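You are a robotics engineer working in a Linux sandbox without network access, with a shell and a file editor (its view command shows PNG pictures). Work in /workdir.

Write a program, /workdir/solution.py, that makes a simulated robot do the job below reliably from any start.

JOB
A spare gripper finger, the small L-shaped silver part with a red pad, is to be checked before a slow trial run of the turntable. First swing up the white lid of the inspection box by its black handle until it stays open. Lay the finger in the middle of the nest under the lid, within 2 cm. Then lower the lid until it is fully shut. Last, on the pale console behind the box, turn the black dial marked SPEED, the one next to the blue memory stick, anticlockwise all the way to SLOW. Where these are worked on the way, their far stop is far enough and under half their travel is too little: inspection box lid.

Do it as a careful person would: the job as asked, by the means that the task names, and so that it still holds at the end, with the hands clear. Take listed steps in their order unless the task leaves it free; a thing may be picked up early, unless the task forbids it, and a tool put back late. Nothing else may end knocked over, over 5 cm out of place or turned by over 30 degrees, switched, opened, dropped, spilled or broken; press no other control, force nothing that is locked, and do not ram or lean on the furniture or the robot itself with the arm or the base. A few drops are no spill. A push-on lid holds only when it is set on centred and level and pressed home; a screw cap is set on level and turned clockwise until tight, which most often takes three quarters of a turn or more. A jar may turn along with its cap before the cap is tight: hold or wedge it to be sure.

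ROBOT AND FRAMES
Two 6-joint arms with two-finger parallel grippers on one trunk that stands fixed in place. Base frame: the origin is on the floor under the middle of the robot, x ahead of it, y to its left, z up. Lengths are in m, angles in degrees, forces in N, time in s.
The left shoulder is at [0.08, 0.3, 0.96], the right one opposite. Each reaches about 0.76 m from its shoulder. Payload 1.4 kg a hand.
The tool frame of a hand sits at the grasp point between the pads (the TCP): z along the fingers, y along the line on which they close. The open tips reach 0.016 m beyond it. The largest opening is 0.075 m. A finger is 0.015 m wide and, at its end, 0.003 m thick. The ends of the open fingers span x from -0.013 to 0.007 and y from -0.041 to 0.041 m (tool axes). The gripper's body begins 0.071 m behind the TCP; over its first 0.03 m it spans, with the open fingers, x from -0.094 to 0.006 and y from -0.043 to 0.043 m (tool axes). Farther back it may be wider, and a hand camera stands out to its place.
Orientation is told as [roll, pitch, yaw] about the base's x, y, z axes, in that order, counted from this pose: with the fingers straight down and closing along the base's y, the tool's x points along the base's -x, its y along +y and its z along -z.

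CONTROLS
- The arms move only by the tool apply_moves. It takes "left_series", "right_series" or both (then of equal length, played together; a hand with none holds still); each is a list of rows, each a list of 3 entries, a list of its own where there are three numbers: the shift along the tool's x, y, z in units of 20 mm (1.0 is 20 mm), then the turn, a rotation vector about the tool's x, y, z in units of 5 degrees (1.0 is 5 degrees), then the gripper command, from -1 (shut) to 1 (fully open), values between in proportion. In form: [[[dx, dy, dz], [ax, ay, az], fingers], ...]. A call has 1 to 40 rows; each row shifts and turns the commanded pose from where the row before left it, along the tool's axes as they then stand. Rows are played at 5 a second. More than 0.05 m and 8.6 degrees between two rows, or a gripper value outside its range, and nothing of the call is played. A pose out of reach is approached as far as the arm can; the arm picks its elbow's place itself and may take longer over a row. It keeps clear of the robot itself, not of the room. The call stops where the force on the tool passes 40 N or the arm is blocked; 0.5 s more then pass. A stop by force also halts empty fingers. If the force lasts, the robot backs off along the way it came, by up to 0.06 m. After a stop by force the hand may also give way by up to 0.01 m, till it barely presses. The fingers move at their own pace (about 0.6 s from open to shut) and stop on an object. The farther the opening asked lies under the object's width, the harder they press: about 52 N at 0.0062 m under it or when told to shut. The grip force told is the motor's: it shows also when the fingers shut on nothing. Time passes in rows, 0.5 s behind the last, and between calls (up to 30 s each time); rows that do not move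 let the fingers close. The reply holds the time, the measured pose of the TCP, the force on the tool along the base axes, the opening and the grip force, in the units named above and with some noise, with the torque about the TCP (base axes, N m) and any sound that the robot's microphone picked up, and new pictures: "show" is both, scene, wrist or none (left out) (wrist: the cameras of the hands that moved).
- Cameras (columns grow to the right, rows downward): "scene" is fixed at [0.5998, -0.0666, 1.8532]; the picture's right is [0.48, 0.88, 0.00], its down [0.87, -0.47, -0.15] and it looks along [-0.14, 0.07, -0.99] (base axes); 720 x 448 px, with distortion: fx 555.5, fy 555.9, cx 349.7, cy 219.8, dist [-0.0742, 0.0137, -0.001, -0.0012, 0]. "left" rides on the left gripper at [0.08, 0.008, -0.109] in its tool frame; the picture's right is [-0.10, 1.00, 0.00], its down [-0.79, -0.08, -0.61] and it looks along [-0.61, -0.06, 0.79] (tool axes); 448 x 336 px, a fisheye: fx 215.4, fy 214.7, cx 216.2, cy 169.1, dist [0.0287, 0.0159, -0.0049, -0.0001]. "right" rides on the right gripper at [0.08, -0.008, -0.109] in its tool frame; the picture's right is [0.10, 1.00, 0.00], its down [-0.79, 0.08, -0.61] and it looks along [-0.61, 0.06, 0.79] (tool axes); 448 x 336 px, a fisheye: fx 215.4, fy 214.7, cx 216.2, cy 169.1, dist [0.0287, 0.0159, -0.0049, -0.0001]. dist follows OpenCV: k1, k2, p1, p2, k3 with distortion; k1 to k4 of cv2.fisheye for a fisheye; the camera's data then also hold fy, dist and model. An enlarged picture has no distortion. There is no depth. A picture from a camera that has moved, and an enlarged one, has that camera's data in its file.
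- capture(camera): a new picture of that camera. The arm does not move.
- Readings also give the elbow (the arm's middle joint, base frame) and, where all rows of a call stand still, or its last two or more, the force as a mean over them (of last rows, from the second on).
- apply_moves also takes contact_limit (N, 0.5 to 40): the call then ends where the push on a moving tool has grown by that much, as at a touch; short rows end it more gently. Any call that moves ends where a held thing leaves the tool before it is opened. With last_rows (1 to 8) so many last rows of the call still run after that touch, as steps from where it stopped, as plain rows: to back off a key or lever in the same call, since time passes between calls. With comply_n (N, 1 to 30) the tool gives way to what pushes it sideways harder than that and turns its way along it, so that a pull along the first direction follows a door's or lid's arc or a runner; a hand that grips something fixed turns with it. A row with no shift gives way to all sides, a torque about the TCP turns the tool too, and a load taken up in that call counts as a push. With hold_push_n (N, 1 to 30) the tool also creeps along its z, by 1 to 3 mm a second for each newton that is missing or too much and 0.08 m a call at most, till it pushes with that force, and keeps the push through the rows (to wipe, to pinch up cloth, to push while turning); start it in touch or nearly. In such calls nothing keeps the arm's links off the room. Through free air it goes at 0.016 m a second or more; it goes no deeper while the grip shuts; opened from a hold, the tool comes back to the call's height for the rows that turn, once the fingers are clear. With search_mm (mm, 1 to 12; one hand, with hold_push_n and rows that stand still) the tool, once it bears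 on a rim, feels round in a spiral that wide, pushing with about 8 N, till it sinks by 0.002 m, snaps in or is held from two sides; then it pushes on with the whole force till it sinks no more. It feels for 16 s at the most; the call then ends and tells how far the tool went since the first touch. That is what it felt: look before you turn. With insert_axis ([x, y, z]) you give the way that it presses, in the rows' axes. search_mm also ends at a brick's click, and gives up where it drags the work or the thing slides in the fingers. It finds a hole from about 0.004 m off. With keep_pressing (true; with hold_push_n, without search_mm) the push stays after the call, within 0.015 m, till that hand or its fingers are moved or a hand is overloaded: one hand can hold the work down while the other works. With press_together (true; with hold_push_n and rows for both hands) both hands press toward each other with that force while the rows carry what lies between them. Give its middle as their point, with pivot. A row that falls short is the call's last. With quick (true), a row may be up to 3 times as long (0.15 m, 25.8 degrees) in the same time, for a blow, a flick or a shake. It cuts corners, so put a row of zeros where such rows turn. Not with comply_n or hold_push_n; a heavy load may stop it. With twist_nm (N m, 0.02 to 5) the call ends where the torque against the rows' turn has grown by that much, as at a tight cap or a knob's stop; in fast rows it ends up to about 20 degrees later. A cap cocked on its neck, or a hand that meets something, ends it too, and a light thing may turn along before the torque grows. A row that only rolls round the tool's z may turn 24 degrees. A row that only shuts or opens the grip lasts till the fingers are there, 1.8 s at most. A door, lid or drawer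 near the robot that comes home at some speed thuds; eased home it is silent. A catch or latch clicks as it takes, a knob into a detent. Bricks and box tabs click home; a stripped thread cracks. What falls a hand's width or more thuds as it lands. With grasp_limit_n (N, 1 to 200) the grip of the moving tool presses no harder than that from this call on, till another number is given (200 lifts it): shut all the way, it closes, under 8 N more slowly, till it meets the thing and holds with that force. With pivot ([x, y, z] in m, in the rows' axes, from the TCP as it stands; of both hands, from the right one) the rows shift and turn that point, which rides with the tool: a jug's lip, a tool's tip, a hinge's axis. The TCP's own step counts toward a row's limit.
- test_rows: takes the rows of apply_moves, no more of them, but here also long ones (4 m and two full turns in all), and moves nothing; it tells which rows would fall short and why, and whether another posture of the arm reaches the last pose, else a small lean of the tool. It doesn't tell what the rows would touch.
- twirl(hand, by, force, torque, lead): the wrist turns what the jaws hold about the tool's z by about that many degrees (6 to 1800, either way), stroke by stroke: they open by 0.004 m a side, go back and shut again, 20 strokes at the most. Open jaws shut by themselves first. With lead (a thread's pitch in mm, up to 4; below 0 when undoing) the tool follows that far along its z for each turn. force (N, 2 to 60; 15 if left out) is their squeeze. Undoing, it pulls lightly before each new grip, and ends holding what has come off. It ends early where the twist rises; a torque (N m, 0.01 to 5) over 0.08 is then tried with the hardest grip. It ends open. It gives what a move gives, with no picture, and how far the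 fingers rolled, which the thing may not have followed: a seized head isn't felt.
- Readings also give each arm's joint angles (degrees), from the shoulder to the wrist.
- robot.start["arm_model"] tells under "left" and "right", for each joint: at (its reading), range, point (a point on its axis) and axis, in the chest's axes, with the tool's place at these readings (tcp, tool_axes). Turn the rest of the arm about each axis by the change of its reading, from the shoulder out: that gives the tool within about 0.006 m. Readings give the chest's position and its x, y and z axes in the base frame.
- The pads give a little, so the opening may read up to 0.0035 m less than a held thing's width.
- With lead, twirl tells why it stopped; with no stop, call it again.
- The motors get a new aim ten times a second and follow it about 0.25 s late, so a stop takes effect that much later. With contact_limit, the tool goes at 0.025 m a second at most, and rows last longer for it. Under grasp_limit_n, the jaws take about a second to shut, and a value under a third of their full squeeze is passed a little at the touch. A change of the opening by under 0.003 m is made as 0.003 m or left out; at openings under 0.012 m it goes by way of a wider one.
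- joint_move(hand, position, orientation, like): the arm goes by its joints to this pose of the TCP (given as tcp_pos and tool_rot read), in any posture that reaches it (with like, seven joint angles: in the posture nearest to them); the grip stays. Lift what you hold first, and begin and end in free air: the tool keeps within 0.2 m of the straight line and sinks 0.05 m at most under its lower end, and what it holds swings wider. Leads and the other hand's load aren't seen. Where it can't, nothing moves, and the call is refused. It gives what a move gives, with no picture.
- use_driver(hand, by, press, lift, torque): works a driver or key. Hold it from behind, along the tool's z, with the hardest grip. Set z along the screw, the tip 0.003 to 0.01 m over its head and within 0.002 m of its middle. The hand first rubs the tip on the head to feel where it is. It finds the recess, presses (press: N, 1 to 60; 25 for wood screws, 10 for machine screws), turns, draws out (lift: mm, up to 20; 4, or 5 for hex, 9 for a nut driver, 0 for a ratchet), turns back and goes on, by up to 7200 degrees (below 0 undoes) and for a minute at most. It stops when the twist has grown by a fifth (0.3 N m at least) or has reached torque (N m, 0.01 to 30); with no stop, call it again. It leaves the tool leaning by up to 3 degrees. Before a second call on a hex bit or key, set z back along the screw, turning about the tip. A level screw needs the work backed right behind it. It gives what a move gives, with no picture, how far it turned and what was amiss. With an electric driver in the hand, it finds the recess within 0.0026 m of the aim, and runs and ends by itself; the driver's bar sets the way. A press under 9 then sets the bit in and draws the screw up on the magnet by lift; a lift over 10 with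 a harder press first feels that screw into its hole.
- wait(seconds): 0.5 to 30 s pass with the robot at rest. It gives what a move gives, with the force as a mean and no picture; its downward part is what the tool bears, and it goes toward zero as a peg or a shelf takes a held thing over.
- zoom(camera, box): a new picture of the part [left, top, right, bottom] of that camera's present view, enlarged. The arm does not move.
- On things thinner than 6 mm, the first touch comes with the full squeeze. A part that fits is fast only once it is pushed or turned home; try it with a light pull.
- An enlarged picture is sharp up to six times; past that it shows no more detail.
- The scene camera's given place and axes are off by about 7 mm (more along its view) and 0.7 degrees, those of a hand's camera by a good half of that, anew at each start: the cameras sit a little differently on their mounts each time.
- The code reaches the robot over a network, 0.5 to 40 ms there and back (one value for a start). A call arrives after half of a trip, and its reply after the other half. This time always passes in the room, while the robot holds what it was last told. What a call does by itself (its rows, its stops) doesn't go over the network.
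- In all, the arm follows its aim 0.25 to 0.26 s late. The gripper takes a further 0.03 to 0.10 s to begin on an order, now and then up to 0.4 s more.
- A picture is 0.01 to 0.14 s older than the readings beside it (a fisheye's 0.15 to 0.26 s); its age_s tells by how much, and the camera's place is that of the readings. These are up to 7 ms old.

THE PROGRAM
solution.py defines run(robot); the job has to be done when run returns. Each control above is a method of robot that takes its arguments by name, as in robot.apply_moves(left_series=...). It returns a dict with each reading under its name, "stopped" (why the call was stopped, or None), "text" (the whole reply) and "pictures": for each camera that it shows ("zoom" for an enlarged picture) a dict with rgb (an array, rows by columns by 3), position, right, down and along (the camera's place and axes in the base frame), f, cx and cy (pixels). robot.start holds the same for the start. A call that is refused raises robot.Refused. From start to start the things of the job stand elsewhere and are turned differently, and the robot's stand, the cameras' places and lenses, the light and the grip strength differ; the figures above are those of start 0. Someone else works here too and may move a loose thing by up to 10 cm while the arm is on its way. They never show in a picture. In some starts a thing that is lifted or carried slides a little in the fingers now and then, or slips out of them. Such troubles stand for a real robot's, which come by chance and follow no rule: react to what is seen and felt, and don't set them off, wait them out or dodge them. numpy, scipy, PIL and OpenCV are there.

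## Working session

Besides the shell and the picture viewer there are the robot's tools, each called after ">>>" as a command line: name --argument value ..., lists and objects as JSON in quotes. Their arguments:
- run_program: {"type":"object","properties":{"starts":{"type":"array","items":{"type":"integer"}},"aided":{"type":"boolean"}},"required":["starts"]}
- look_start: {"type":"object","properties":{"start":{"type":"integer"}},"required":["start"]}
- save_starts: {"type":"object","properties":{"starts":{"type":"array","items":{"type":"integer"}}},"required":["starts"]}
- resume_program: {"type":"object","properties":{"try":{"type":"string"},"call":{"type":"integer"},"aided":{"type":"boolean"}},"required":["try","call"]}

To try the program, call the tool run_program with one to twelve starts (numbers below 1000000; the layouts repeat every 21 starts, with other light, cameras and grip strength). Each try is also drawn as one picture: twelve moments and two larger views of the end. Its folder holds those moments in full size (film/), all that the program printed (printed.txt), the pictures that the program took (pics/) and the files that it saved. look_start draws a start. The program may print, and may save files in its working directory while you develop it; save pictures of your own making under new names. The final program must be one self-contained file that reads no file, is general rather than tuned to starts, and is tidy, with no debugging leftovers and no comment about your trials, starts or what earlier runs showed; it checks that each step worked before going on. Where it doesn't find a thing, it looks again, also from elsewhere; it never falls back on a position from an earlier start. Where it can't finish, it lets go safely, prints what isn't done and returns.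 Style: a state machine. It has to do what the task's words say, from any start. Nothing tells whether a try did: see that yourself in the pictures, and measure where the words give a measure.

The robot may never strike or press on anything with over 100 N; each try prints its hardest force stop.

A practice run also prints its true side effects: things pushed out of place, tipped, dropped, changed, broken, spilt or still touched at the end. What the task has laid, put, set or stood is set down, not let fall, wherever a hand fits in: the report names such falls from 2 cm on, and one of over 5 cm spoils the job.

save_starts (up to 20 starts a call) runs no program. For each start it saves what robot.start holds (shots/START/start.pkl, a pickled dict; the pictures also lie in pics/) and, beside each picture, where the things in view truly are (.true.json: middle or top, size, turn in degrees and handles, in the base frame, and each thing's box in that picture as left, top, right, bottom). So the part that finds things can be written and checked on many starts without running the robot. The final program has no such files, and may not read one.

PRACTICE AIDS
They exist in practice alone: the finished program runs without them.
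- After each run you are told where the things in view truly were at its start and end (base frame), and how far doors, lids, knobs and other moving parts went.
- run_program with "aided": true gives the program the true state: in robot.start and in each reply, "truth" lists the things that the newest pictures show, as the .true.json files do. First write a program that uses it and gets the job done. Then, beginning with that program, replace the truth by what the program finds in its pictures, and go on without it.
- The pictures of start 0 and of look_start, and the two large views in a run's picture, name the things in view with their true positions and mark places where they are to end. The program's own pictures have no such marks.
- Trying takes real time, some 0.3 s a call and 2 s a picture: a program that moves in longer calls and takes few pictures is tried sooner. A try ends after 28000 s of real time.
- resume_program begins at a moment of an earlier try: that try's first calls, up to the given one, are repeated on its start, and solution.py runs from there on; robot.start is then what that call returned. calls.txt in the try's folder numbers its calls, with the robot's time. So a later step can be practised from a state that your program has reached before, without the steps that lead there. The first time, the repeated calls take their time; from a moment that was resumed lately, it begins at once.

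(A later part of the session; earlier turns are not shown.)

```bash
cd /workdir; cat src/d_vision.py src/e_find.py
```

```text
# ---------------------------------------------------------------- cameras and outlines


class View:
    """A picture with its camera. The pose is the camera's, as the robot tells it."""

    def __init__(self, picture):
        self.rgb = picture["rgb"]
        left, _, right = np.linalg.svd(np.column_stack([picture[k] for k in ("right", "down", "along")]))
        self.pose = pose(picture["position"], left @ right)
        self.focal = np.array([picture["f"], picture.get("fy", picture["f"])])
        self.centre = np.array([picture["cx"], picture["cy"]]) - 0.5
        self.model, self.dist = picture.get("model"), picture.get("dist")
        self.blind = np.zeros(self.rgb.shape[:2], np.uint8)
        self._slopes, self._masks = {}, {}

    def pixels(self, points):
        """Where points in the camera's frame appear; far outside if they can't be seen."""
        depth = np.maximum(points[..., 2:], 1e-3)
        flat, k = points[..., :2] / depth, self.dist
        square = (flat**2).sum(axis=-1, keepdims=True)
        if self.model == "fisheye":
            angle = np.arctan(np.sqrt(square) + 1e-9)
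            bent = np.polyval([k[3], k[2], k[1], k[0], 1], angle**2)
            flat = np.where(angle > 1.12, 9.0, flat * angle * bent / np.sqrt(square + 1e-18))
        elif self.model == "radial":
            skew = 2 * flat * (flat @ [k[3], k[2]])[..., None] + square * np.array([k[3], k[2]])
            flat = np.where(square > 2, 9.0, flat * np.polyval([k[4], k[1], k[0], 1], square) + skew)
        return np.clip(flat * self.focal + self.centre, -9999, 9999)

    def rays(self, pixels):
        """Directions in the camera's frame that lead to these pixels."""
        pixels = np.reshape(pixels, (-1, 2))
        flat = np.clip((pixels - self.centre) / self.focal, -1.1, 1.1)
        for _ in range(30):
            flat = flat + (pixels - self.pixels(np.c_[flat, np.ones(len(flat))])).clip(-20, 20) / self.focal
        return np.c_[flat, np.ones(len(flat))]

    def on_level(self, pixels, camera, height):
        """Where the rays through these pixels meet a level plane; nan if they don't."""
        rays = self.rays(pixels) @ camera[:3, :3].T
        length = (height - camera[2, 3]) / np.where(rays[:, 2:] < -0.05, rays[:, 2:], np.nan)
        return camera[:3, 3] + length * rays

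    def mask(self, colour):
        """Where the picture has a colour, judged against its own cast."""
        if not self._masks:
            smooth = cv2.GaussianBlur(self.rgb, (0, 0), 0.7) + 10.0
            bright = smooth[smooth.sum(axis=2) >= np.median(smooth.sum(axis=2))]
            red, green, blue = cv2.split(np.log(smooth / np.median(bright, axis=0)))
            self._masks = {"red": (red - green > 0.30) & (green - blue < 0.5 * (red - green)),
                           "orange": (red - green > 0.12) & (green - blue > 0.5),
                           "green": (green - red > 0.35) & (green - blue > 0.2),
                           "blue": (blue - red > 0.55) & (blue - green > 0.3),
                           "grey": np.abs(red - blue) < 0.25}
        return self._masks[colour]

    def spots(self, colour):
        """Middles and areas of the patches of a colour."""
        _, _, stats, middles = cv2.connectedComponentsWithStats((self.mask(colour) & (self.blind == 0)).astype(np.uint8))
        return middles[1:], stats[1:, cv2.CC_STAT_AREA]

    def sees(self, pixels, margin=3):
        height, width = self.blind.shape
        inside = ((pixels >= margin) & (pixels < [width - 1 - margin, height - 1 - margin])).all(axis=-1)
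        return inside & (sample(self.blind, pixels) == 0)

    def slopes(self, blur):
        """Gradients of brightness and of two colour contrasts, as (rows, columns, 3, 2)."""
        if blur not in self._slopes:
            tone = np.log(self.rgb + 0.25 * np.median(self.rgb) + 8).astype(np.float32)
            red, green, blue = cv2.split(cv2.GaussianBlur(tone, (0, 0), blur))
            planes = cv2.merge([(red + green + blue) / 3, (red - green) / 2, (red + green) / 4 - blue / 2])
            self._slopes[blur] = np.stack([cv2.Sobel(planes, cv2.CV_32F, 1, 0), cv2.Sobel(planes, cv2.CV_32F, 0, 1)],
                                          axis=-1) * (blur + 0.7) / 8
        return self._slopes[blur]


def sample(image, pixels):
    index = np.rint(pixels).astype(int)
    return image[np.clip(index[..., 1], 0, image.shape[0] - 1), np.clip(index[..., 0], 0, image.shape[1] - 1)]


def sample_smoothly(image, pixels):
    """The image's values between its pixels, for a table of places."""
    planes = image.reshape(*image.shape[:2], -1)
    where = pixels.astype(np.float32)
    values = [cv2.remap(np.ascontiguousarray(planes[..., k]), where, None, cv2.INTER_LINEAR,
                        borderMode=cv2.BORDER_REPLICATE) for k in range(planes.shape[2])]
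    return np.stack(values, axis=-1).reshape(pixels.shape[:-1] + image.shape[2:])


# An outline is an array with a row for each point on an edge: its place, the edge's direction,
# a direction across the edge toward its darker side (zero if not known), and a weight.

def edge(start, end, darker=(0, 0, 0), weight=1.0, spacing=0.005):
    start, end = np.array(start, float), np.array(end, float)
    count = max(2, round(np.linalg.norm(end - start) / spacing))
    places = start + (np.arange(count)[:, None] + 0.5) / count * (end - start)
    return np.hstack([places, np.tile(np.r_[unit(end - start), darker, weight], (count, 1))])


def circle(x, y, z, radius, dark=0, weight=1.0, count=14):
    """A level circle; dark is 1 if it is darker inside, -1 if outside."""
    angles = np.arange(count) * 2 * np.pi / count
    out = np.c_[np.cos(angles), np.sin(angles), np.zeros(count)]
    return np.c_[[x, y, z] + radius * out, np.cross([0, 0, 1], out), -dark * out, np.full(count, weight)]


def knob(x, y, foot, top, radius, eye, dark=0, weight=1.0):
    """The rim of a short upright cylinder, as seen from the eye."""
    rim = circle(x, y, top, radius, dark, weight)
    rim[((rim[:, :2] - [x, y]) * (eye[:2] - rim[:, :2])).sum(axis=1) > 0, 2] = foot
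    return rim


def polygon(corners, z, dark=0, weight=1.0, spacing=0.005):
    """A level polygon with its corners anticlockwise."""
    corners = np.c_[corners, np.full(len(corners), z)]
    return np.vstack([edge(a, b, dark * np.cross([0, 0, 1], unit(b - a)), weight, spacing)
                      for a, b in zip(corners, np.roll(corners, -1, axis=0))])


def rectangle(x0, x1, y0, y1, z, dark=0, weight=1.0, spacing=0.005):
    return polygon([(x0, y0), (x1, y0), (x1, y1), (x0, y1)], z, dark, weight, spacing)


def rod(start, end, radius, eye, weight=1.0, spacing=0.004):
    """The two sides of a dark round rod, as seen from the eye."""
    start, end = np.array(start, float), np.array(end, float)
    across = unit(np.cross(end - start, start - eye))
    return np.vstack([edge(start + way * radius * across, end + way * radius * across, -way * across, weight, spacing)
                      for way in (-1, 1)])


def block_edges(x0, x1, y0, y1, z0, z1, eye, rounding=0.0, dark=0, weight=1.0, spacing=0.008):
    """The edges of a block that show from the eye; dark tells of its rim against what lies behind."""
    ends, found = np.array([[x0, x1], [y0, y1], [z0, z1]]), []
    for along, (high_a, high_b) in product(range(3), product((0, 1), repeat=2)):
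        a, b = (along + 1) % 3, (along + 2) % 3
        out_a, out_b = np.eye(3)[a] * (2 * high_a - 1), np.eye(3)[b] * (2 * high_b - 1)
        axis = np.eye(3)[a] * ends[a, high_a] + np.eye(3)[b] * ends[b, high_b]
        facing = [(eye - axis) @ out > 0 for out in (out_a, out_b)]
        if not any(facing):
            continue
        axis -= rounding * (out_a + out_b)
        out = unit(out_a + out_b)
        if not all(facing):
            across = unit(np.cross(np.eye(3)[along], axis - eye))
            out = across * np.sign(across @ out)
        start, end = (axis + rounding * out + np.eye(3)[along] * (ends[along, k] + (1 - 2 * k) * rounding)
                      for k in (0, 1))
        found.append(edge(start, end, -dark * out * (not all(facing)), weight, spacing))
    return np.vstack(found)


def moved(frame, outline):
    axes = frame[:3, :3].T
    return np.c_[carry(frame, outline[:, :3]), outline[:, 3:6] @ axes, outline[:, 6:9] @ axes, outline[:, 9]]


def unhidden(outline, eye, things):
    hidden = np.any([hidden_by(solid, eye, outline[:, :3]) for solid in things], axis=0)
    return outline[~hidden]


def lid_outline(eye, angle):
    frame = lid_frame(angle)
    eye = carry(inv(frame), eye)
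    y, z = HANDLE[1:]
    handle = np.vstack([rod((-0.035, y, z), (0.035, y, z), 0.0048, eye, 1.5)]
                       + [rod((x, y, 0.890), (x, y, 0.911), 0.0048, eye, 1.5) for x in (-0.045, 0.045)])
    return moved(frame, np.vstack([block_edges(*LID, eye, 0.0015, weight=0.6), unhidden(handle, eye, [block(*LID)])]))


def cell_outline(eye, lid_angle):
    """The edges of the box's base, the console and the bench that show from the eye."""
    parts = [
        block_edges(-0.0848, 0.0848, -0.081, 0.1155, BENCH_TOP - 0.0015, BASE_TOP, eye, 0.0015, dark=1),
        rectangle(-0.005, 0.073, 0.0778, 0.1017, 0.830, dark=1, weight=0.6),
        knob(-0.050, 0.087, BASE_TOP, 0.8335, 0.0106, eye, dark=-1, weight=1.5),
        block_edges(*CONSOLE, eye, weight=0.6, spacing=0.012),
        rectangle(0.120, 0.2305, -0.229, -0.195, 0.861, dark=1, weight=0.6, spacing=0.012),
        block_edges(-0.084, -0.0565, -0.333, -0.311, CONSOLE_TOP, 0.8745, eye, dark=1, weight=0.6, spacing=0.005),
        block_edges(-0.079, -0.061, -0.3264, -0.3176, 0.8745, 0.9188, eye, 0.001, weight=0.6, spacing=0.006),
        rod((0.0503, -0.084, 0.812), (0.0503, -0.165, 0.812), 0.0048, eye, 0.6, 0.008),
        edge((-0.1297, -0.33, BENCH_TOP), (-0.1297, 0.32, BENCH_TOP), (-1, 0, 0), 0.6, 0.016),
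    ]
    parts += [circle(x, y, 0.830, 0.0038, -1, 0.6, 8) for x in (-0.0795, 0.0795) for y in (-0.0482, 0.0678)]
    parts += [knob(x, -0.211, 0.863, 0.865, 0.011, eye, dark=1, weight=1.5) for x in (-0.062, -0.010, 0.094)]
    parts += [knob(x, DIAL[1], 0.861, 0.8675, 0.0134, eye, dark=1, weight=0.6) for x in (DIAL[0], 0.074, 0.151)]
    if lid_angle > 45:
        (x0, y0), (x1, y1) = NEST[:2] - NEST_HALF, NEST[:2] + NEST_HALF
        parts.append(rectangle(x0, x1, y0, y1, BASE_TOP, dark=-1, weight=0.4))
    things = solids(lid_angle)
    return unhidden(np.vstack(parts), eye, [things[name] for name in ("base", "console", "stick", "lid")])


def whole_outline(eye, lid_angle):
    things = solids(lid_angle)
    return np.vstack([cell_outline(eye, lid_angle),
                      unhidden(lid_outline(eye, lid_angle), eye, [things["base"], things["console"]])])


class Match:
    """An outline laid over a view. Poses are those of the outline's frame in the camera's."""

    def __init__(self, view, outline, frame):
        outline = outline[view.sees(view.pixels(carry(frame, outline[:, :3])))]
        self.view, self.places, self.weights = view, outline[:, :3], outline[:, 9]
        self.signed = np.any(outline[:, 6:9] != 0, axis=1)
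        self.pixels, ahead, dark = (view.pixels(carry(frame, self.places + 0.001 * way))
                                    for way in (0, outline[:, 3:6], outline[:, 6:9]))
        normals = unit((ahead - self.pixels)[:, ::-1] * [1, -1])
        to_dark = (normals * (dark - self.pixels)).sum(axis=1, keepdims=True) > 0
        self.normals = np.where(to_dark, -normals, normals).astype(np.float32)

    def response(self, slopes):
        """How much like the edges that are sought these gradients are (0 to 1), and how strong."""
        across = slopes[..., 0] * self.normals[:, :1] + slopes[..., 1] * self.normals[:, 1:]
        across[..., 0] *= (across[..., 0] > 0) | ~self.signed
        power = np.einsum("...k,...k", across, across)
        return (power / (np.einsum("...kl,...kl", slopes, slopes) + 0.015**2)) ** 2, power

    def scores(self, frames, blur):
        """How well the outline fits at each of some poses near its own."""
        out = []
        for some in np.array_split(frames, 1 + len(frames) * len(self.places) // 30000):
            pixels = self.view.pixels(carry(some, self.places))
            likeness, _ = self.response(sample(self.view.slopes(blur), pixels))
            out.append(likeness @ self.weights / (self.weights.sum() + 1e-9))
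        return np.concatenate(out)

    def edges_near(self, reach, blur):
        """For each point the best edge within reach along its normal, and the trust in it."""
        offsets = np.arange(-reach, reach + 0.01, 0.25)[:, None]
        probes = self.pixels + offsets[:, None] * self.normals
        likeness, power = self.response(sample_smoothly(self.view.slopes(blur), probes))
        peak = np.zeros(power.shape, bool)
        peak[1:-1] = (power[1:-1] >= power[:-2]) & (power[1:-1] > power[2:])
        trust = peak * likeness * self.view.sees(probes, 1)
        best = (trust * np.exp(-0.5 * (offsets / reach) ** 2) * power**0.15).argmax(axis=0), np.arange(len(self.places))
        return probes[best], trust[best]


def fit_outline(view, outline_at, frames_of, spread, coarsest=4.0, tries=1500):
    """Lay an outline on a view: a search from coarse to fine, then least squares on its edges.

    frames_of turns a stack of unknowns into poses of the outline in the camera's frame, and
    outline_at gives the outline for an eye. spread tells how far from zero the unknowns are to be
    expected: one by one, or as their covariance. Returns the unknowns, the share of the outline
    that was found, and the unknowns' new covariance."""
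    scale = np.diag(spread) if np.ndim(spread) == 1 else np.linalg.cholesky(spread)
    size, random = len(scale), np.random.default_rng(0)

    def frames_at(guesses):
        return frames_of(np.atleast_2d(guesses) @ scale.T)

    def outline_for(guess):
        return outline_at(inv(frames_at(guess)[0])[:3, 3])

    def misses(match, guess, targets):
        """How far the points lie off their targets, and how that changes with the unknowns."""
        pixels = view.pixels(carry(frames_at(guess + 1e-3 * np.eye(size + 1, size, -1)), match.places))
        across = ((pixels - targets) * match.normals).sum(axis=-1)
        return across[0], (across[1:] - across[0]).T * 1e3

    def refine(guess):
        for reach in (4.0, 3.0, 3.0, 2.0, 2.0):
            match = Match(view, outline, frames_at(guess)[0])
            if len(match.places) < 12:
                return guess, 0.0, np.eye(size)
            targets, trust = match.edges_near(reach, 0.8)
            for _ in range(3):
                miss, slope = misses(match, guess, targets)
                weights = match.weights * trust / (1 + (miss / (0.35 * reach)) ** 2) ** 2
                normal = slope.T @ (weights[:, None] * slope) + np.eye(size)
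                guess = guess - np.linalg.solve(normal, slope.T @ (weights * miss) + guess)
        return guess, weights.sum() / match.weights.sum(), np.linalg.inv(normal)

    pool = np.zeros((1, size))
    for blur, stride in ((coarsest, 99.0), (coarsest, coarsest), (2.5, 2.0), (1.5, 1.3), (1.5, 0.9), (0.8, 0.6)):
        match = Match(view, outline_for(pool[0]), frames_at(pool[0])[0])
        _, slope = misses(match, pool[0], match.pixels)
        strides = np.linalg.cholesky(np.linalg.inv(slope.T @ slope / (max(len(slope), 1) * stride**2) + 0.7 * np.eye(size)))
        pool = np.vstack([pool, pool[random.integers(len(pool), size=tries)] + random.standard_normal((tries, size)) @ strides.T])
        pool = pool[np.argsort(0.002 * (pool**2).sum(axis=1) - match.scores(frames_at(pool), blur))[:20]]
    outline = outline_for(pool[0])
    guess, share, doubt = max(map(refine, [*pool[:10:3], np.zeros(size)]), key=lambda fit: fit[1])
    return scale @ guess, share, scale @ doubt @ scale.T


def mask_own_hand(view, tool, opening):
    """Mark what the jaws and the hand's body cover in a hand camera's view."""
    to_camera = inv(view.pose) @ tool
    body = np.array(list(product((0.008, -0.1), (-0.05, 0.0, 0.05), (-0.055, -0.085))))
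    for points in (jaw_points(-1, opening), jaw_points(1, opening), body):
        seen = carry(to_camera, points)
        seen[:, 2] = np.maximum(seen[:, 2], 0.5 * np.linalg.norm(seen[:, :2], axis=1))
        cv2.fillConvexPoly(view.blind, cv2.convexHull(np.rint(view.pixels(seen)).astype(np.int32)), 1)
    view.blind = cv2.dilate(view.blind, np.ones((13, 13), np.uint8))


# ---------------------------------------------------------------- finding things

# How much of an outline has to be found for a fit to count, and for it to be beyond doubt.
FAIR_SHARE, SURE_SHARE = 0.26, 0.34

COLOUR_MARKS = [("orange", (-0.050, 0.087, 0.834)), ("blue", (-0.010, -0.211, 0.866)),
                ("blue", (-0.070, -0.322, 0.900)), ("green", (0.094, -0.211, 0.866)),
                ("red", (0.272, -0.211, 0.900)), ("red", (0.223, -0.322, 0.880))]


def flat_nudge(steps):
    """Poses for a stack of shifts along x and y and turns about z."""
    return nudge(np.c_[steps[:, :2], np.zeros((len(steps), 3)), steps[:, 2]])


def guess_cell(view):
    """The cell's pose from pairs of coloured controls, or None."""
    found = []
    for colour, mark in COLOUR_MARKS:
        middles, areas = view.spots(colour)
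        largest = [k for k in np.argsort(-areas)[:8] if areas[k] >= 8]
        places = view.on_level(middles[largest], view.pose, mark[2])
        found += [(np.array(mark), place) for place in places if np.isfinite(place).all()]
    guesses = []
    for (mark_a, place_a), (mark_b, place_b) in combinations(found, 2):
        drawn, seen = (mark_b - mark_a)[:2], (place_b - place_a)[:2]
        if np.linalg.norm(drawn) > 0.09 and abs(np.linalg.norm(seen) / np.linalg.norm(drawn) - 1) < 0.12:
            axes = rot("z", np.degrees(np.arctan2(seen[1], seen[0]) - np.arctan2(drawn[1], drawn[0])))
            cell = pose((place_a + place_b - axes @ (mark_a + mark_b)) / 2, axes)
            agreeing = {tuple(mark) for mark, place in found if np.linalg.norm(carry(cell, mark) - place) < 0.025}
            frame = inv(view.pose) @ cell
            match = Match(view, whole_outline(inv(frame)[:3, 3], 0.0), frame)
            guesses.append((len(agreeing) + 5 * match.scores(frame[None], 2.5)[0], cell))
    return max(guesses, key=lambda guess: guess[0])[1] if guesses else None


def fit_scene(view, cell, lid_angle):
    """Fit the cell to a view of the fixed camera. Returns the cell's pose, the camera's pose in
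    the cell, and the share of the outline that was found."""
    def frames_of(steps):
        return nudge(steps[:, 3:]) @ inv(view.pose) @ cell @ flat_nudge(steps[:, :3])

    spread = [0.012, 0.012, 0.02, 0.004, 0.004, 0.010, 0.008, 0.008, 0.008]
    steps, share, _ = fit_outline(view, lambda eye: whole_outline(eye, lid_angle), frames_of, spread, 2.5, 700)
    return cell @ flat_nudge(steps[None, :3])[0], inv(frames_of(steps[None])[0]), share


# The spare finger in its own frame: origin in its middle, x along its long leg toward the
# padded end, the foot toward -y.
FINGER_CORNERS = np.array([(-0.0275, -0.0148), (-0.0183, -0.0148), (-0.014, 0.0033), (0.0275, 0.0033),
                           (0.0275, 0.011), (0.0125, 0.015), (-0.0275, 0.015)])
FINGER_HOLES = [(-0.022, 0.0072), (-0.0228, -0.007)]
FINGER_HALF = 0.008
FINGER_PAD = np.array([0.017, 0.0018, 0.0])
FINGER_CORE = np.array([(x, 0.009, 0.0) for x in np.linspace(-0.015, 0.02, 8)] + [(-0.021, 0, 0), (-0.022, -0.011, 0)])
FINGER_BLOCKS = [block(-0.0275, 0.0275, 0.0033, 0.011, -FINGER_HALF, FINGER_HALF),
                 block(-0.0275, 0.0125, 0.0033, 0.015, -FINGER_HALF, FINGER_HALF),
                 block(-0.0275, -0.0183, -0.0148, 0.015, -FINGER_HALF, FINGER_HALF)]
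FINGER_RIM = np.vstack([polygon(FINGER_CORNERS, z, spacing=0.002)[:, :3] for z in (-FINGER_HALF, FINGER_HALF)])
# The ways it can rest: on either flat side, on the back of its long leg, on the ends of both legs
# and on the back of its foot.
FINGER_RESTS = [np.eye(3), rot("x", 180), rot("x", -90), rot("zx", (-21.5, 90)), rot("y", -90)]


def underside(finger):
    return carry(finger, FINGER_RIM)[:, 2].min()


def finger_outline(eye):
    near = FINGER_HALF * np.sign(eye[2])
    parts = [polygon(FINGER_CORNERS, near, spacing=0.003), polygon(FINGER_CORNERS, -near, weight=0.5, spacing=0.003),
             block_edges(0.008, 0.026, 0.0005, 0.0034, -0.006, 0.006, eye, dark=1, spacing=0.003)]
    parts += [edge((x, y, -FINGER_HALF), (x, y, FINGER_HALF), spacing=0.003) for x, y in FINGER_CORNERS[[0, 1, 3, 4, 6]]]
    parts += [circle(x, y, near, 0.002, dark=1, weight=1.5, count=8) for x, y in FINGER_HOLES]
    outline = np.vstack(parts)
    hidden = np.any([hidden_by(solid, eye, outline[:, :3], 0.0004) for solid in FINGER_BLOCKS], axis=0)
    return outline[~hidden]


def silvery(view, frames):
    """How far the finger's body shows grey at these poses in the camera's frame (0 to 1)."""
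    return np.minimum(sample(view.mask("grey"), view.pixels(carry(frames, FINGER_CORE))).mean(axis=-1) / 0.8, 1) ** 2


def jaw_outline():
    """The rims of the fully open jaws as their own hand's camera sees them, in the tool frame."""
    parts = []
    for way in (-1, 1):
        rim = [(0.006, way * y, z) for y, z in ((0.0405, 0.015), (0.0453, -0.0114), (0.0594, -0.0448))]
        parts += [edge(a, b, (0, -way, 0), spacing=0.003) for a, b in zip(rim, rim[1:])]
        parts += [edge((-0.0085, way * 0.0375, 0.0103), (-0.0352, way * 0.0375, -0.0297), (0, way, 0), spacing=0.004),
                  edge((0.006, way * 0.0385, 0.0156), (0.006, way * 0.0402, 0.0156), (0, 0, -1))]
    return np.vstack(parts)


def fit_lid(view, camera, expected):
    """The lid's angle in a view, or None. Other angles are tried if it isn't as expected."""
    def fit_near(angle):
        steps, share, _ = fit_outline(view, lambda eye: lid_outline(eye, 0.0),
                                      lambda steps: inv(camera) @ lid_frame(angle + steps), [5.0], tries=60)
        return share, float(np.clip(angle + steps[0], 0, LID_TRAVEL))

    share, angle = fit_near(expected)
    if share < 0.3:
        share, angle = max([(share, angle)] + [fit_near(other) for other in np.linspace(0, LID_TRAVEL, 8)])
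    note('   lid %.1f share %.2f' % (angle, share))  # DEBUG
    keep('lid', view, camera, angle, share)  # DEBUG
    return angle if share > 0.2 else None


def dial_frame(setting):
    """The dial's pose at a setting in degrees clockwise from SLOW; x is along its pointer."""
    return pose(DIAL, rot("z", SLOW_HEADING - setting))


def dial_outline(eye):
    top = DIAL_TOP - DIAL[2]
    return np.vstack([block_edges(-0.01875, 0.01875, -0.00425, 0.00425, -0.011, top, eye, 0.001, dark=1, spacing=0.002),
                      rectangle(0.004, 0.0175, -0.00115, 0.00115, top, dark=-1, weight=2.0, spacing=0.002)])


def fit_dial(view, camera):
    """The dial's setting in a view, or None."""
    def fit_near(setting):
        frame = inv(camera) @ dial_frame(setting)
        steps, share, _ = fit_outline(view, dial_outline, lambda steps: frame @ flat_nudge(steps),
                                      [0.002, 0.002, 0.15], 2.5, 200)
        return share, setting - np.degrees(steps[2])

    share, setting = max(fit_near(setting) for setting in (0, 25, 50, 75, 100))
    note('   dial %.1f share %.2f' % (setting, share))  # DEBUG
    keep('dial', view, camera, setting, share)  # DEBUG
    return setting if share > 0.2 else None


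def support_height(place):
    """Height of what a thing at this place in the cell rests on."""
    if (np.abs(place[:2] - NEST[:2]) < NEST_HALF).all():
        return NEST[2]
    if (np.abs(place[:2] - DISPLAY[:2]) < DISPLAY_HALF).all():
        return DISPLAY[2]
    return BASE_TOP if distance_to(solids(0.0)["base"], np.r_[place[:2], BENCH_TOP + 0.01]) < 0 else BENCH_TOP


def fit_finger(view, camera, guess, leaning=False):
    """Fit the finger's pose to a view, from a guess of it in the cell. Returns the pose and the
    share of its outline found. Only if it may be leaning on something can it tilt and rise freely."""
    def poses_of(steps):
        return pose(guess[:3, 3]) @ nudge(steps) @ pose(axes=guess[:3, :3])

    spread = [0.005, 0.005, 0.005, 0.3, 0.3, 0.15] if leaning else [0.003, 0.003, 0.0015, 0.02, 0.02, 0.09]
    steps, share, _ = fit_outline(view, finger_outline, lambda steps: inv(camera) @ poses_of(steps), spread, 2.5,
                                  1200 if leaning else 250)
    return poses_of(steps), share * silvery(view, inv(camera) @ poses_of(steps))


def pad_places(view, camera):
    """Where the finger's pad may be: at the largest of the small red patches on the bench or the
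    box, and anywhere over the box's display, which is red too, if something grey covers that."""
    middles, areas = view.spots("red")
    places = []
    for middle, area in sorted(zip(middles, areas), key=lambda spot: -spot[1]):
        if (np.abs(view.on_level(middle, camera, DISPLAY[2])[0] - DISPLAY)[:2] < DISPLAY_HALF).all():
            continue
        for height in (BENCH_TOP, NEST[2], BASE_TOP):
            place = view.on_level(middle, camera, height + FINGER_HALF)[0]
            if not np.isfinite(place).all() or abs(support_height(place) - height) > 0.003:
                continue
            size = area * (np.linalg.norm(place - camera[:3, 3]) / view.focal[0]) ** 2
            if size < 4e-4 and -0.14 < place[0] < 0.45 and -0.17 < place[1] < 0.40:
                places.append(place)
    display = DISPLAY + [(x, y, 0.0) for x in np.linspace(-0.035, 0.035, 11) for y in (-0.007, 0.0, 0.007)]
    patches = display[:, None] + [(x, y, 0.0) for x, y in product((-0.003, 0.0, 0.003), repeat=2)]
    pixels = view.pixels(carry(inv(camera), patches))
    covered = (view.sees(pixels) & sample(view.mask("grey"), pixels)).all(axis=1).any()
    return places[:4] + (list(display + [0, 0, FINGER_HALF]) if covered else [])


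def search_finger(view, camera, places):
    """The finger's pose with its pad at one of these places, and the share of its outline found."""
    guesses, shifts = [], pose([(x, y, 0) for x, y in product((-0.002, 0, 0.002), repeat=2)])
    for place, rest in product(places, FINGER_RESTS):
        height = support_height(place) - underside(pose(axes=rest))
        pad = place + (place - camera[:3, 3]) * (height + rest[2] @ FINGER_PAD - place[2]) / (place - camera[:3, 3])[2]
        for sector in range(0, 360, 30):
            axes = rot("z", sector + np.arange(-12, 13, 6.0)[:, None]) @ rest
            poses = (shifts[:, None] @ pose(pad - axes @ FINGER_PAD, axes)).reshape(-1, 4, 4)
            frames = inv(camera) @ poses
            match = Match(view, finger_outline(inv(frames[22])[:3, 3]), frames[22])
            if len(match.places) > 40:
                scores = match.scores(frames, 2.0) * silvery(view, frames)
                guesses.append((scores.max(), poses[scores.argmax()]))
    best = [guess for _, guess in sorted(guesses, key=lambda guess: -guess[0])[:6]]
    finger, share = max((fit_finger(view, camera, guess) for guess in best), key=lambda fit: fit[1], default=(None, 0.0))
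    if share < SURE_SHARE:
        leaning = [fit_finger(view, camera, guess, leaning=True) for guess in best]
        finger, share = max([(finger, share)] + [(fit, found - 0.05) for fit, found in leaning], key=lambda fit: fit[1])
    return finger, share
```

```bash
cd /workdir; cat src/f_hand.py src/g_plans.py
```

```text
# ---------------------------------------------------------------- one hand


class Trouble(Exception):
    """A step did not go as it should."""


def zoom_on(robot, name, view, camera, target, size):
    """A new, enlarged picture of that much of the cell around the target."""
    seen = carry(inv(camera), target)
    whole = np.array(view.blind.shape[::-1])
    half = np.minimum(size / 2 * view.focal[0] / np.linalg.norm(seen) * whole / whole[1], whole / 2)
    middle = np.clip(view.pixels(seen), half, whole - half)
    box = np.rint(np.r_[middle - half, middle + half]).astype(int).tolist()
    tile = View(robot.zoom(camera=name, box=box)["pictures"]["zoom"])
    tile.pose = view.pose
    return tile


class Hand:
    """Moves one arm. Goals are true tool poses in the cell frame.

    Each joint's reading is off by a little. The hand's camera measures these offsets together
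    with the cell's pose. Each joint also trails its aim by friction and play, so the aim leads it."""

    # How much the offsets (degrees) and the cell's pose (m, m, rad) seem to change between postures.
    DRIFT = np.diag([0.10, 0.15, 0.15, 0.25, 0.25, 0.3, 0.0003, 0.0003, 0.0005]) ** 2

    def __init__(self, robot, side):
        self.robot, self.side = robot, side
        self.note(robot.start)
        self.aim, self.trend, self.grip = self.tool, np.zeros(6), MAX_OPENING
        self.cell, self.first_doubt, self.doubt = None, None, None
        self.offsets, self.measured = np.zeros(6), False
        self.mount, self.mount_share = np.eye(4), 0.35
        self.field = View(robot.start["pictures"][side])
        self.camera_in_tool = inv(self.tool) @ self.field.pose
        mask_own_hand(self.field, self.tool, MAX_OPENING)
        self.shunned = []  # postures that did not work out

    def note(self, reply):
        self.tool = pose(reply[f"{self.side}_tcp_pos"], rot("xyz", reply[f"{self.side}_tool_rot"]) @ DOWN)
        self.reading = solve_joints(self.side, self.tool)[0][0]
        self.opening = reply[f"{self.side}_opening"]
        self.reply = reply  # DEBUG

    def learn_cell(self, cell, error):
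        """Start from a pose of the cell that is good to about that much (m, and as much in rad)."""
        self.cell = cell
        self.first_doubt = self.doubt = np.diag([0.7, 0.8, 1.0, 1.2, 1.3, 4.0, error, error, error]) ** 2

    @property
    def joints(self):
        return self.reading + self.offsets - PLAY * self.trend

    def where(self):
        return inv(self.cell) @ link_frames(self.side, self.joints)[3][0]

    def joints_for(self, goals):
        return solve_joints(self.side, self.cell @ goals, self.offsets)

    def gaps(self, joints, things, opening=None, spare_jaws=()):
        return clearance(self.side, joints, self.grip if opening is None else opening, self.cell, things, spare_jaws)

    def play(self, aims, **options):
        """Send aims in the base frame as rows, and check that the hand has kept up with them."""
        rows, ends = [], [self.aim]
        for aim in aims:
            for end in line_between(ends[-1], aim, 0.045, 8.0):
                step = step_of(inv(ends[-1]) @ end)
                rows.append([(step[:3] / 0.02).tolist(), (np.degrees(step[3:]) / 5).tolist(),
                             2 * self.grip / MAX_OPENING - 1])
                ends.append(end)
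        for first in range(0, len(rows), 40):
            reply = self.robot.apply_moves(**{f"{self.side}_series": rows[first:first + 40]}, **options)
            self.note(reply)
            self.aim = ends[min(first + 40, len(rows))]
            odd(self, reply, aims, first + 40 >= len(rows))  # DEBUG
            behind = np.linalg.norm(step_of(inv(self.aim) @ self.tool) * [1, 1, 1, 0.1, 0.1, 0.1])
            if reply["stopped"] or "out of reach" in reply["text"]:
                self.aim, self.trend = self.tool, np.zeros(6)
                if reply["stopped"] or behind > 0.02:
                    raise Trouble(f"the {self.side} arm stopped short ({reply['stopped'] or 'out of reach'})")
                return

    def drive(self, way, free=True):
        """Follow joint angles. In free air, where the arm comes to rest tells where its aim lies."""
        aims, before = [], self.joints
        for joints in way:
            moving = np.abs(joints - before) > 0.05
            self.trend = np.where(moving, np.sign(joints - before), self.trend)
            before = np.where(moving, joints, before)
            aims.append(joints - self.offsets + (FRICTION + PLAY) * self.trend)
        self.play(link_frames(self.side, aims + aims[-1:])[3])
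        if free:
            self.aim = link_frames(self.side, self.reading + FRICTION * self.trend)[3][0]

    def follow(self, goals, free=True):
        joints, spare = self.joints_for(goals)
        if spare.min() < -0.015:
            raise Trouble(f"the way is out of the {self.side} arm's reach")
        self.drive(joints, free)

    def slide_to(self, goal, step=0.01, free=True):
        self.follow(line_between(self.where(), goal, step, 4.0), free)

    def miss(self, goal):
        return np.linalg.norm(goal[:3, 3] - self.where()[:3, 3])

    def expect(self, goal, within):
        if self.miss(goal) > within:
            self.shunned.append(self.joints)
            raise Trouble(f"something is in the {self.side} arm's way")

    def settle(self, goal):
        for _ in range(4):
            if self.miss(goal) > 0.002:
                self.slide_to(goal)
                note('      settle', ((self.where() - goal)[:3, 3] * 1000).round(1), self.reply[self.side + '_ft_force'])  # DEBUG

    def approach(self, goal):
        """Go straight to a goal between things, slowly at the end."""
        start = self.where()
        self.slide_to(start @ nudge(0.75 * step_of(inv(start) @ goal)))
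        self.slide_to(goal, 0.005)
        note('      approach', ((self.where() - goal)[:3, 3] * 1000).round(1), self.reply[self.side + '_ft_force'])  # DEBUG
        if self.miss(goal) < 0.009:
            self.settle(goal)
        self.expect(goal, 0.006)

    def relax(self):
        """Take the strain off whatever the hand presses on."""
        self.trend = np.zeros(6)
        self.play([self.tool])

    def set_grip(self, opening, squeeze=None):
        self.grip = opening
        self.play([self.aim] * 2, **({} if squeeze is None else {"grasp_limit_n": squeeze}))

    def back_off(self):
        """Draw the hand back and up, in the plane between its jaws."""
        here = self.where()
        self.slide_to(here @ pose(0.035 * unit([here[2, 0], 0.0, -1.0])))

    def fold(self, joints):
        """Go straight to a posture close to the trunk, without knowing the cell."""
        self.drive(np.linspace(self.joints, joints + self.offsets, 16)[1:])

    def route_to(self, goal, things):
        """Joint angles along a clear way to the goal's joint angles, slowing down at the end."""
        start, random = self.joints, np.random.default_rng(0)

        def spread_out(stops, step):
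            legs = [np.linspace(a, b, 2 + int(np.abs((b - a) * [1.6, 1.6, 1.2, 1, 1, 0.8]).max() / step))[1:]
                    for a, b in zip(stops, stops[1:])]
            return np.vstack(legs)

        def judge(vias):
            vias = np.clip(vias, np.min([EASY_LOW, start, goal], axis=0), np.max([EASY_HIGH, start, goal], axis=0))
            way = spread_out([start, *vias, goal], 5.0)
            gaps = self.gaps(way, things)
            return 0.02 * len(way) + (np.maximum(0.03 - gaps, 0) ** 2).sum() / 0.015**2, gaps.min(), vias

        straight, at_ends = np.linspace(start, goal, 4)[1:3], self.gaps([start, goal], things).min()
        best = judge(straight)
        if best[1] < 0.025:
            detours = [judge(vias + np.array([swing, -lift - bend / 2, bend, -bend / 2, 0, 0]))
                       for vias, swing, lift, bend in product((straight, [start, goal]), (-16, 0, 16), (4, 16), (0, 25))]
            for detour in sorted([best] + detours, key=lambda way: way[0])[:6]:
                for width in np.geomspace(12, 3, 60):
                    vias = detour[2] + width * random.standard_normal((2, 6)) * [0.7, 0.5, 1, 1, 1, 1]
                    detour = min(detour, judge(vias), key=lambda way: way[0])
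                best = min(best, detour, key=lambda way: way[0])
                if best[1] > min(0.012, at_ends - 0.002):
                    break
        if best[1] < min(0.004, at_ends - 0.002):
            raise Trouble(f"no clear way for the {self.side} arm")
        way = spread_out([start, *best[2], goal], 5.0)
        return np.vstack([way[:-2], goal + np.linspace(1, 0, 7)[1:, None] ** 2 * (way[-3] - goal)])

    def travel(self, goal, things):
        self.drive(self.route_to(self.joints_for(goal)[0][0], things))
        note('      travel', ((self.where() - goal)[:3, 3] * 1000).round(1), (self.joints - self.joints_for(goal)[0][0]).round(1), self.trend)  # DEBUG
        self.expect(goal, 0.018)

    def is_parked(self):
        return np.abs(self.reading - PARKED).max() < 3

    def park(self, things):
        self.grip = MAX_OPENING
        if not self.is_parked():
            self.drive(self.route_to(PARKED + self.offsets, things))
        if not self.is_parked():
            raise Trouble(f"something is in the {self.side} arm's way")

    def view(self):
        """A picture of the hand's camera, taken at rest, with the hand itself masked."""
        self.note(self.robot.wait(seconds=0.5))
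        view = View(self.robot.capture(camera=self.side)["pictures"][self.side])
        in_tool = inv(self.tool) @ view.pose
        if self.opening > MAX_OPENING - 0.001:
            steps, share, _ = fit_outline(view, lambda eye: jaw_outline(), lambda steps: inv(in_tool @ nudge(steps)),
                                          [0.0025] * 3 + [0.004] * 3)
            if share > self.mount_share:
                self.mount, self.mount_share = nudge(steps), share
        view.pose = view.pose @ self.mount
        mask_own_hand(view, self.tool, self.opening)
        return view

    def zoom(self, view, target, size):
        tile = zoom_on(self.robot, self.side, view, self.camera(view), target, size)
        mask_own_hand(tile, self.tool, self.opening)
        return tile

    def camera(self, view):
        """The true pose in the cell of the camera that has just taken this view."""
        return self.where() @ inv(self.tool) @ view.pose

    def measure(self, view, outline_at, thorough=False):
        """Correct the offsets by the edges in the view just taken, and tell whether that worked.
        A thorough measurement starts afresh if the view does not agree with the earlier ones."""
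        from_tool = inv(view.pose) @ self.tool

        def frames_of(steps):
            tools = link_frames(self.side, self.joints + steps[:, :6])[3]
            return from_tool @ inv(tools) @ self.cell @ flat_nudge(steps[:, 6:])

        fits = [fit_outline(view, outline_at, frames_of, self.doubt + self.DRIFT, tries=800)]
        if thorough and (not self.measured or fits[0][1] < SURE_SHARE):
            fits.append(fit_outline(view, outline_at, frames_of, self.first_doubt, tries=3000))
        steps, share, doubt = fits[-1] if fits[-1][1] > fits[0][1] + 0.04 * self.measured else fits[0]
        keep('look', self.side, view, self.tool, self.joints, self.cell, steps, share, self.opening, frames_of(steps[None])[0], frames_of(0 * steps[None])[0], outline_at(inv(frames_of(steps[None])[0])[:3, 3]))  # DEBUG
        before = self.where()  # DEBUG
        if share > FAIR_SHARE:
            self.offsets, self.cell = self.offsets + steps[:6], self.cell @ flat_nudge(steps[None, 6:])[0]
            self.doubt, self.measured = doubt, True
        note('   look', self.side, 'moved', ((self.where() - before)[:3, 3] * 1000).round(1), 'dq', self.offsets.round(1), 'share', [round(float(f[1]), 2) for f in fits], 'mount %.2f' % self.mount_share)  # DEBUG
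        return share > FAIR_SHARE

    def look(self, outline_at):
        view = self.view()
        self.measure(view, outline_at)
        return view

    def choose(self, paths, costs, stages, wanted_gap=0.012, to_beat=np.inf):
        """The cheapest of some paths (paths, stages, 4, 4) that is in reach and clear.

        Each stage is (solids, opening, solids that the jaws may touch). Returns index and cost."""
        joints, spare = self.joints_for(paths)
        joints, spare = joints.reshape(len(paths), -1, 6), spare.reshape(len(paths), -1).min(axis=1)
        costs = np.where(spare > 0.004, costs + (np.maximum(0.022 - spare, 0) / 0.009) ** 2, np.inf)
        for posture in self.shunned:
            costs += 2 * np.exp(-(((joints - posture) / [8, 8, 12, 15, 15, 30]) ** 2).sum(axis=2)).max(axis=1)
        best = (None, to_beat)
        order = np.argsort(costs)[:np.isfinite(costs).sum()]
        for first in range(0, min(len(order), 3000), 150):
            some = order[first:first + 150]
            if costs[some[0]] >= best[1]:
                break
            gap = np.min([self.gaps(joints[some, k], *stage) for k, stage in enumerate(stages)], axis=0)
            total = np.where(gap > 0, costs[some] + (2 * np.maximum(1 - gap / wanted_gap, 0)) ** 2, np.inf)
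            if total.min() < best[1]:
                best = (some[total.argmin()], total.min())
        return best


# ---------------------------------------------------------------- choosing poses


def grid(*ranges):
    """All combinations of the values, as one column vector for each range."""
    return np.array(list(product(*ranges)), float).T[:, :, None]


def look_pose(hand, target, things, distance):
    """A clear pose from which the hand's camera has the target in the free part of its picture,
    and much of the cell beside it."""
    heading, pitch, roll, above, reach = grid(range(-90, 91, 15), (5, 20, 35, 50, 65), (-60, -30, 0, 30, 60),
                                              (10, 18, 26), (0.85, 1.0, 1.2))
    axes = rot("z", heading) @ rot("y", -pitch) @ DOWN @ rot("z", roll)
    sight = axes @ hand.camera_in_tool[:3, :3] @ rot("x", above) @ [0, 0, 1]
    eyes = target - reach * distance * sight
    goals = pose(eyes - axes @ hand.camera_in_tool[:3, 3], axes)
    marks = cell_outline(np.array([0.0, 0.0, 2.0]), 0.0)[::5, :3]
    seen = hand.field.sees(hand.field.pixels(carry(inv(goals @ hand.camera_in_tool), marks)), 12)
    seen &= ~hidden_by(things["lid"], eyes, marks)
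    costs = (4 * (1 + sight[:, 2]) + 4 * (1 - seen.mean(axis=1)) + np.abs(hand.joints_for(goals)[0][:, 4] - 90) / 90
             + (np.abs(above - 18) / 24 + np.abs(roll) / 200 + 2 * np.abs(reach - 1))[:, 0])
    costs += 2 * sum(hidden_by(things[name], eyes, [target], -0.012)[:, 0] for name in ("stick", "lid"))
    index, _ = hand.choose(goals[:, None], costs, [(things, MAX_OPENING, ())], 0.045)
    if index is None:
        raise Trouble(f"the {hand.side} hand has no place to look from")
    return goals[index]


HANDLE_OPENING = 0.038


def handle_pose(angle, along, pitch, lean_shut, lean_open, back=0.0):
    """The tool on the handle's bar at a lid angle, or drawn back from it.

    The jaws' plane holds the bar. The tool is pitched along it, and leans about it from one angle
    at the shut lid to another at the open lid."""
    lean = rot("x", -(lean_shut + (lean_open - lean_shut) * angle / LID_TRAVEL))
    on_bar = carry(lid_frame(angle), HANDLE + along * np.array([1.0, 0.0, 0.0]))
    return pose(on_bar + lean @ [-0.4 * back, 0.0, back - 0.003], lean @ rot("y", -pitch) @ DOWN)


def plan_handle(hand):
    """How this hand best holds the handle through the lid's swing, and the cost of it. Jaws that
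    reach over the handle's bend must lean with the lid, or they would jam on it."""
    holds = grid((-0.02, -0.01, 0.0, 0.01), range(15, 86, 5), range(-30, 41, 10), range(-95, -24, 10))
    along, pitch, lean_shut, lean_open = holds
    steps = [(0, 0.05), (0, 0), (30, 0), (60, 0), (LID_TRAVEL, 0), (LID_TRAVEL, 0.05)]
    paths = np.stack([handle_pose(angle, *holds, back) for angle, back in steps], axis=1)
    over_bend = (0.04 + along) / np.tan(np.radians(pitch)) - 0.010
    askew = np.maximum(np.abs(lean_shut), np.abs(lean_open + LID_TRAVEL))
    costs = ((pitch / 70) ** 2 + (askew / 60) ** 2 + (along / 0.03) ** 2
             + np.clip(1 - over_bend / 0.012, 0, 1.5) * (askew / 15) ** 2)
    stages = [(solids(angle), HANDLE_OPENING if angle in (0, LID_TRAVEL) else 0.01, ("handle",)) for angle, _ in steps]
    index, cost = hand.choose(paths, costs[:, 0], stages, 0.014)
    return (None if index is None else holds[:, index, 0]), cost


# Where the finger can be pinched, in its own frame: place, closing axis, width, cost.
PINCHES = [((-0.0225, 0.0, 0.0), (0, 1, 0), 0.030, 0.0), ((0.002, 0.009, 0.0), (0, 1, 0), 0.012, 1.5),
           ((0.0, 0.007, 0.0), (1, 0, 0), 0.055, 2.0), ((-0.005, 0.009, 0.0), (0, 0, 1), 0.016, 0.0)]
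TIP_CORNERS = np.array([(x, y, TIP) for x in (-0.006, 0.007) for y in (-0.004, 0.004)])
FLOORS = ("bench", "base")
HOVER, DRAW_HOVER = pose((0, 0, 0.055)), pose((0, 0, 0.035))
CARRY_HEIGHT = 0.841  # of the finger's underside, over the box


@dataclass
class Transfer:
    """How the finger goes into the nest: the tool where it takes it and where it lays it down."""
    take: np.ndarray
    lay: np.ndarray
    width: float
    opening: float
    cost: float


def plan_transfer(hand, finger):
    """The best way for this hand to bring the finger into the nest, and the cost of it."""
    bottom, takes = underside(finger), []
    for (place, axis, width, cost), flip, skew, pitch in product(
            PINCHES, (-90, 90), (0, -10, 10, -20, 20), (-15, 0, 10, 20, 25, 30, 35, 40, 43, 46, 49)):
        closing = finger[:3, :3] @ axis
        if abs(closing[2]) < 0.5:
            axes = rot("z", np.degrees(np.arctan2(closing[1], closing[0])) + flip + skew) @ rot("y", -pitch) @ DOWN
            tcp = carry(finger, place) - axes @ [0, 0, 0.010]
            tcp[2] = max(bottom + 0.003, carry(finger, place)[2] - 0.005) - carry(pose(axes=axes), TIP_CORNERS)[:, 2].min()
            cost += (max(pitch, 25) / 40) ** 4 + (skew / 12) ** 2 + (closing[2] / 0.3) ** 2
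            takes.append((pose(tcp, axes), width, cost, skew))
    best = None
    for width, margin in product({take[1] for take in takes}, (0.011, 0.006)):
        tools, _, costs, skews = (np.array(column) for column in zip(*[take for take in takes if take[1] == width]))
        index, heading, aside = grid(range(len(tools)), range(-80, 21, 10), (0.0, 0.004, 0.008))
        index = index[:, 0].astype(int)
        take, turn = tools[index], heading - np.degrees(np.arctan2(-tools[index, 0, 1:2], tools[index, 1, 1:2]))
        middle = NEST + aside * [0, 1, 0] + [0, 0, finger[2, 3] - bottom]
        lay = pose(middle, rot("z", turn)) @ pose(-finger[:3, 3]) @ take
        laid = pose(middle, rot("z", turn + skews[index, None]) @ finger[:3, :3])
        to_pins = np.min([distance_to(solid, carry(inv(laid), PINS)).min(axis=1) for solid in FINGER_BLOCKS], axis=0)
        total = (costs[index] + (margin < 0.01) + 90 * aside[:, 0] + np.abs((turn[:, 0] + 180) % 360 - 180) / 200
                 + (np.maximum(0.014 - to_pins, 0) / 0.005) ** 2)
        opening, things = min(width + 2 * margin, MAX_OPENING), solids(LID_TRAVEL)
        stages = [(things, opening, FLOORS)] * 2 + [(things, min(width + 0.012, opening), FLOORS)] * 2
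        k, cost = hand.choose(np.stack([HOVER @ take, take, HOVER @ lay, lay], axis=1), total, stages, 0.010,
                              np.inf if best is None else best.cost)
        if k is not None:
            best = Transfer(take[k], lay[k], width, opening, cost)
    return best, np.inf if best is None else best.cost


EASY_PLACE = np.array([0.05, 0.22])


def plan_draw(hand, finger):
    """How the shut jaws best come down behind the finger and sweep it along the bench toward a
    place where it is easy to take. Returns the tool's poses at both ends, and the cost."""
    stroke = np.r_[EASY_PLACE - finger[:2, 3], 0.0]
    way, across = unit(stroke), unit(np.cross([0, 0, 1], stroke))
    heading, pitch, roll, aside, behind = grid(range(-60, 61, 15), range(22, 71, 4), (-90, -70, -45, 0, 45, 70, 90),
                                               np.linspace(-0.01, 0.01, 5), (0.012, 0.005, -0.003))
    rim = carry(finger, FINGER_RIM) - finger[:3, 3]
    rear = np.where(np.abs(rim @ across - aside) < 0.008, rim @ way, 0.03).min(axis=1, keepdims=True)
    axes = rot("z", heading) @ rot("y", -pitch) @ DOWN @ rot("z", roll)
    tips = carry(pose(axes=axes), TIP_CORNERS)
    places = finger[:3, 3] + aside * across + (rear - behind) * way - tips.mean(axis=1)
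    places[:, 2] = BENCH_TOP + np.interp(pitch[:, 0], (50, 70), (0.005, 0.011)) - tips[:, :, 2].min(axis=1)
    starts = pose(places, axes)
    ends = pose(way * min(np.linalg.norm(stroke) + 0.01, 0.10)) @ starts
    costs = (pitch / 50) ** 2 + (aside / 0.01) ** 2 + (heading / 60) ** 2 + (roll / 120) ** 2 + ((0.012 - behind) / 0.005) ** 2
    stages = [(solids(LID_TRAVEL), 0.0, FLOORS)] * 4
    index, cost = hand.choose(np.stack([DRAW_HOVER @ starts, starts, (starts + ends) / 2, ends], axis=1), costs[:, 0], stages, 0.008)
    return (None if index is None else (starts[index], ends[index])), cost


def carry_path(start, end, below):
    """Tool poses that keep a held thing, whose underside is that far below the TCP, low over
    the bench and just clear of the box."""
    step = step_of(pose(axes=end[:3, :3] @ start[:3, :3].T))
    share = np.linspace(0, 1, 2 + int(max(np.linalg.norm(end[:3, 3] - start[:3, 3]) / 0.012, np.linalg.norm(step) / 0.08)))
    places = start[:3, 3] + share[:, None] * (end[:3, 3] - start[:3, 3])
    things, low = solids(0.0), np.c_[places[:, :2], np.full(len(places), BENCH_TOP)]
    near = np.min([distance_to(things[name], low) for name in ("base", "screws", "plates")], axis=0)
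    places[:, 2] = below + np.interp(np.minimum.accumulate(near), [0.055, 0.085], [CARRY_HEIGHT, BENCH_TOP + 0.015])
    return pose(places, nudge(share[:, None] * step)[:, :3, :3] @ start[:3, :3])


DIAL_OPENING = 0.028
DIAL_HOVER = 0.028


def dial_pose(setting, pitch_mid, pitch_slow, lean_mid, lean_slow, back=0.0):
    """The tool on the dial's bar at a setting, or drawn back from it. It is pitched along the bar
    and leans about it, by angles that change between the middle setting and SLOW."""
    share = setting / 50
    leaning = rot("z", SLOW_HEADING - setting) @ rot("x", lean_slow + (lean_mid - lean_slow) * share)
    axes = leaning @ rot("y", -pitch_slow - (pitch_mid - pitch_slow) * share) @ DOWN
    return pose(DIAL - axes @ [0, 0, 0.009] + leaning @ [0, 0, 0.002 + back], axes)


def plan_dial(hand, setting):
    """How this hand best turns the dial to SLOW, and the cost of it. Where its wrist is short of
    room it comes down askew, so that the closing jaws turn the dial the first part of the way."""
    skew, *hold = grid(range(0, 21, 5), range(10, 56, 5), range(20, 51, 5), range(-10, 41, 5), (-5, 0, 5))
    start = np.maximum(setting - skew, 0)
    steps = [(start, DIAL_HOVER), (start, 0), (start / 2, 0), (0 * start - 8, 0), (0 * start, DIAL_HOVER)]
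    paths = np.stack([dial_pose(angle, *hold, back) for angle, back in steps], axis=1)
    costs = sum((value / scale) ** 2 for value, scale in zip(
        (skew, hold[0], hold[0] - hold[1], hold[2], hold[3]), (14, 50, 25, 20, 10)))
    things = {name: solid for name, solid in solids(0.0).items() if name != "dial"}
    stages = [(things, opening, ("console",)) for opening in (DIAL_OPENING, DIAL_OPENING, 0.009, 0.009, DIAL_OPENING)]
    index, cost = hand.choose(paths, costs[:, 0], stages)
    return (None if index is None else np.r_[start[index], [values[index, 0] for values in hold]]), cost
```

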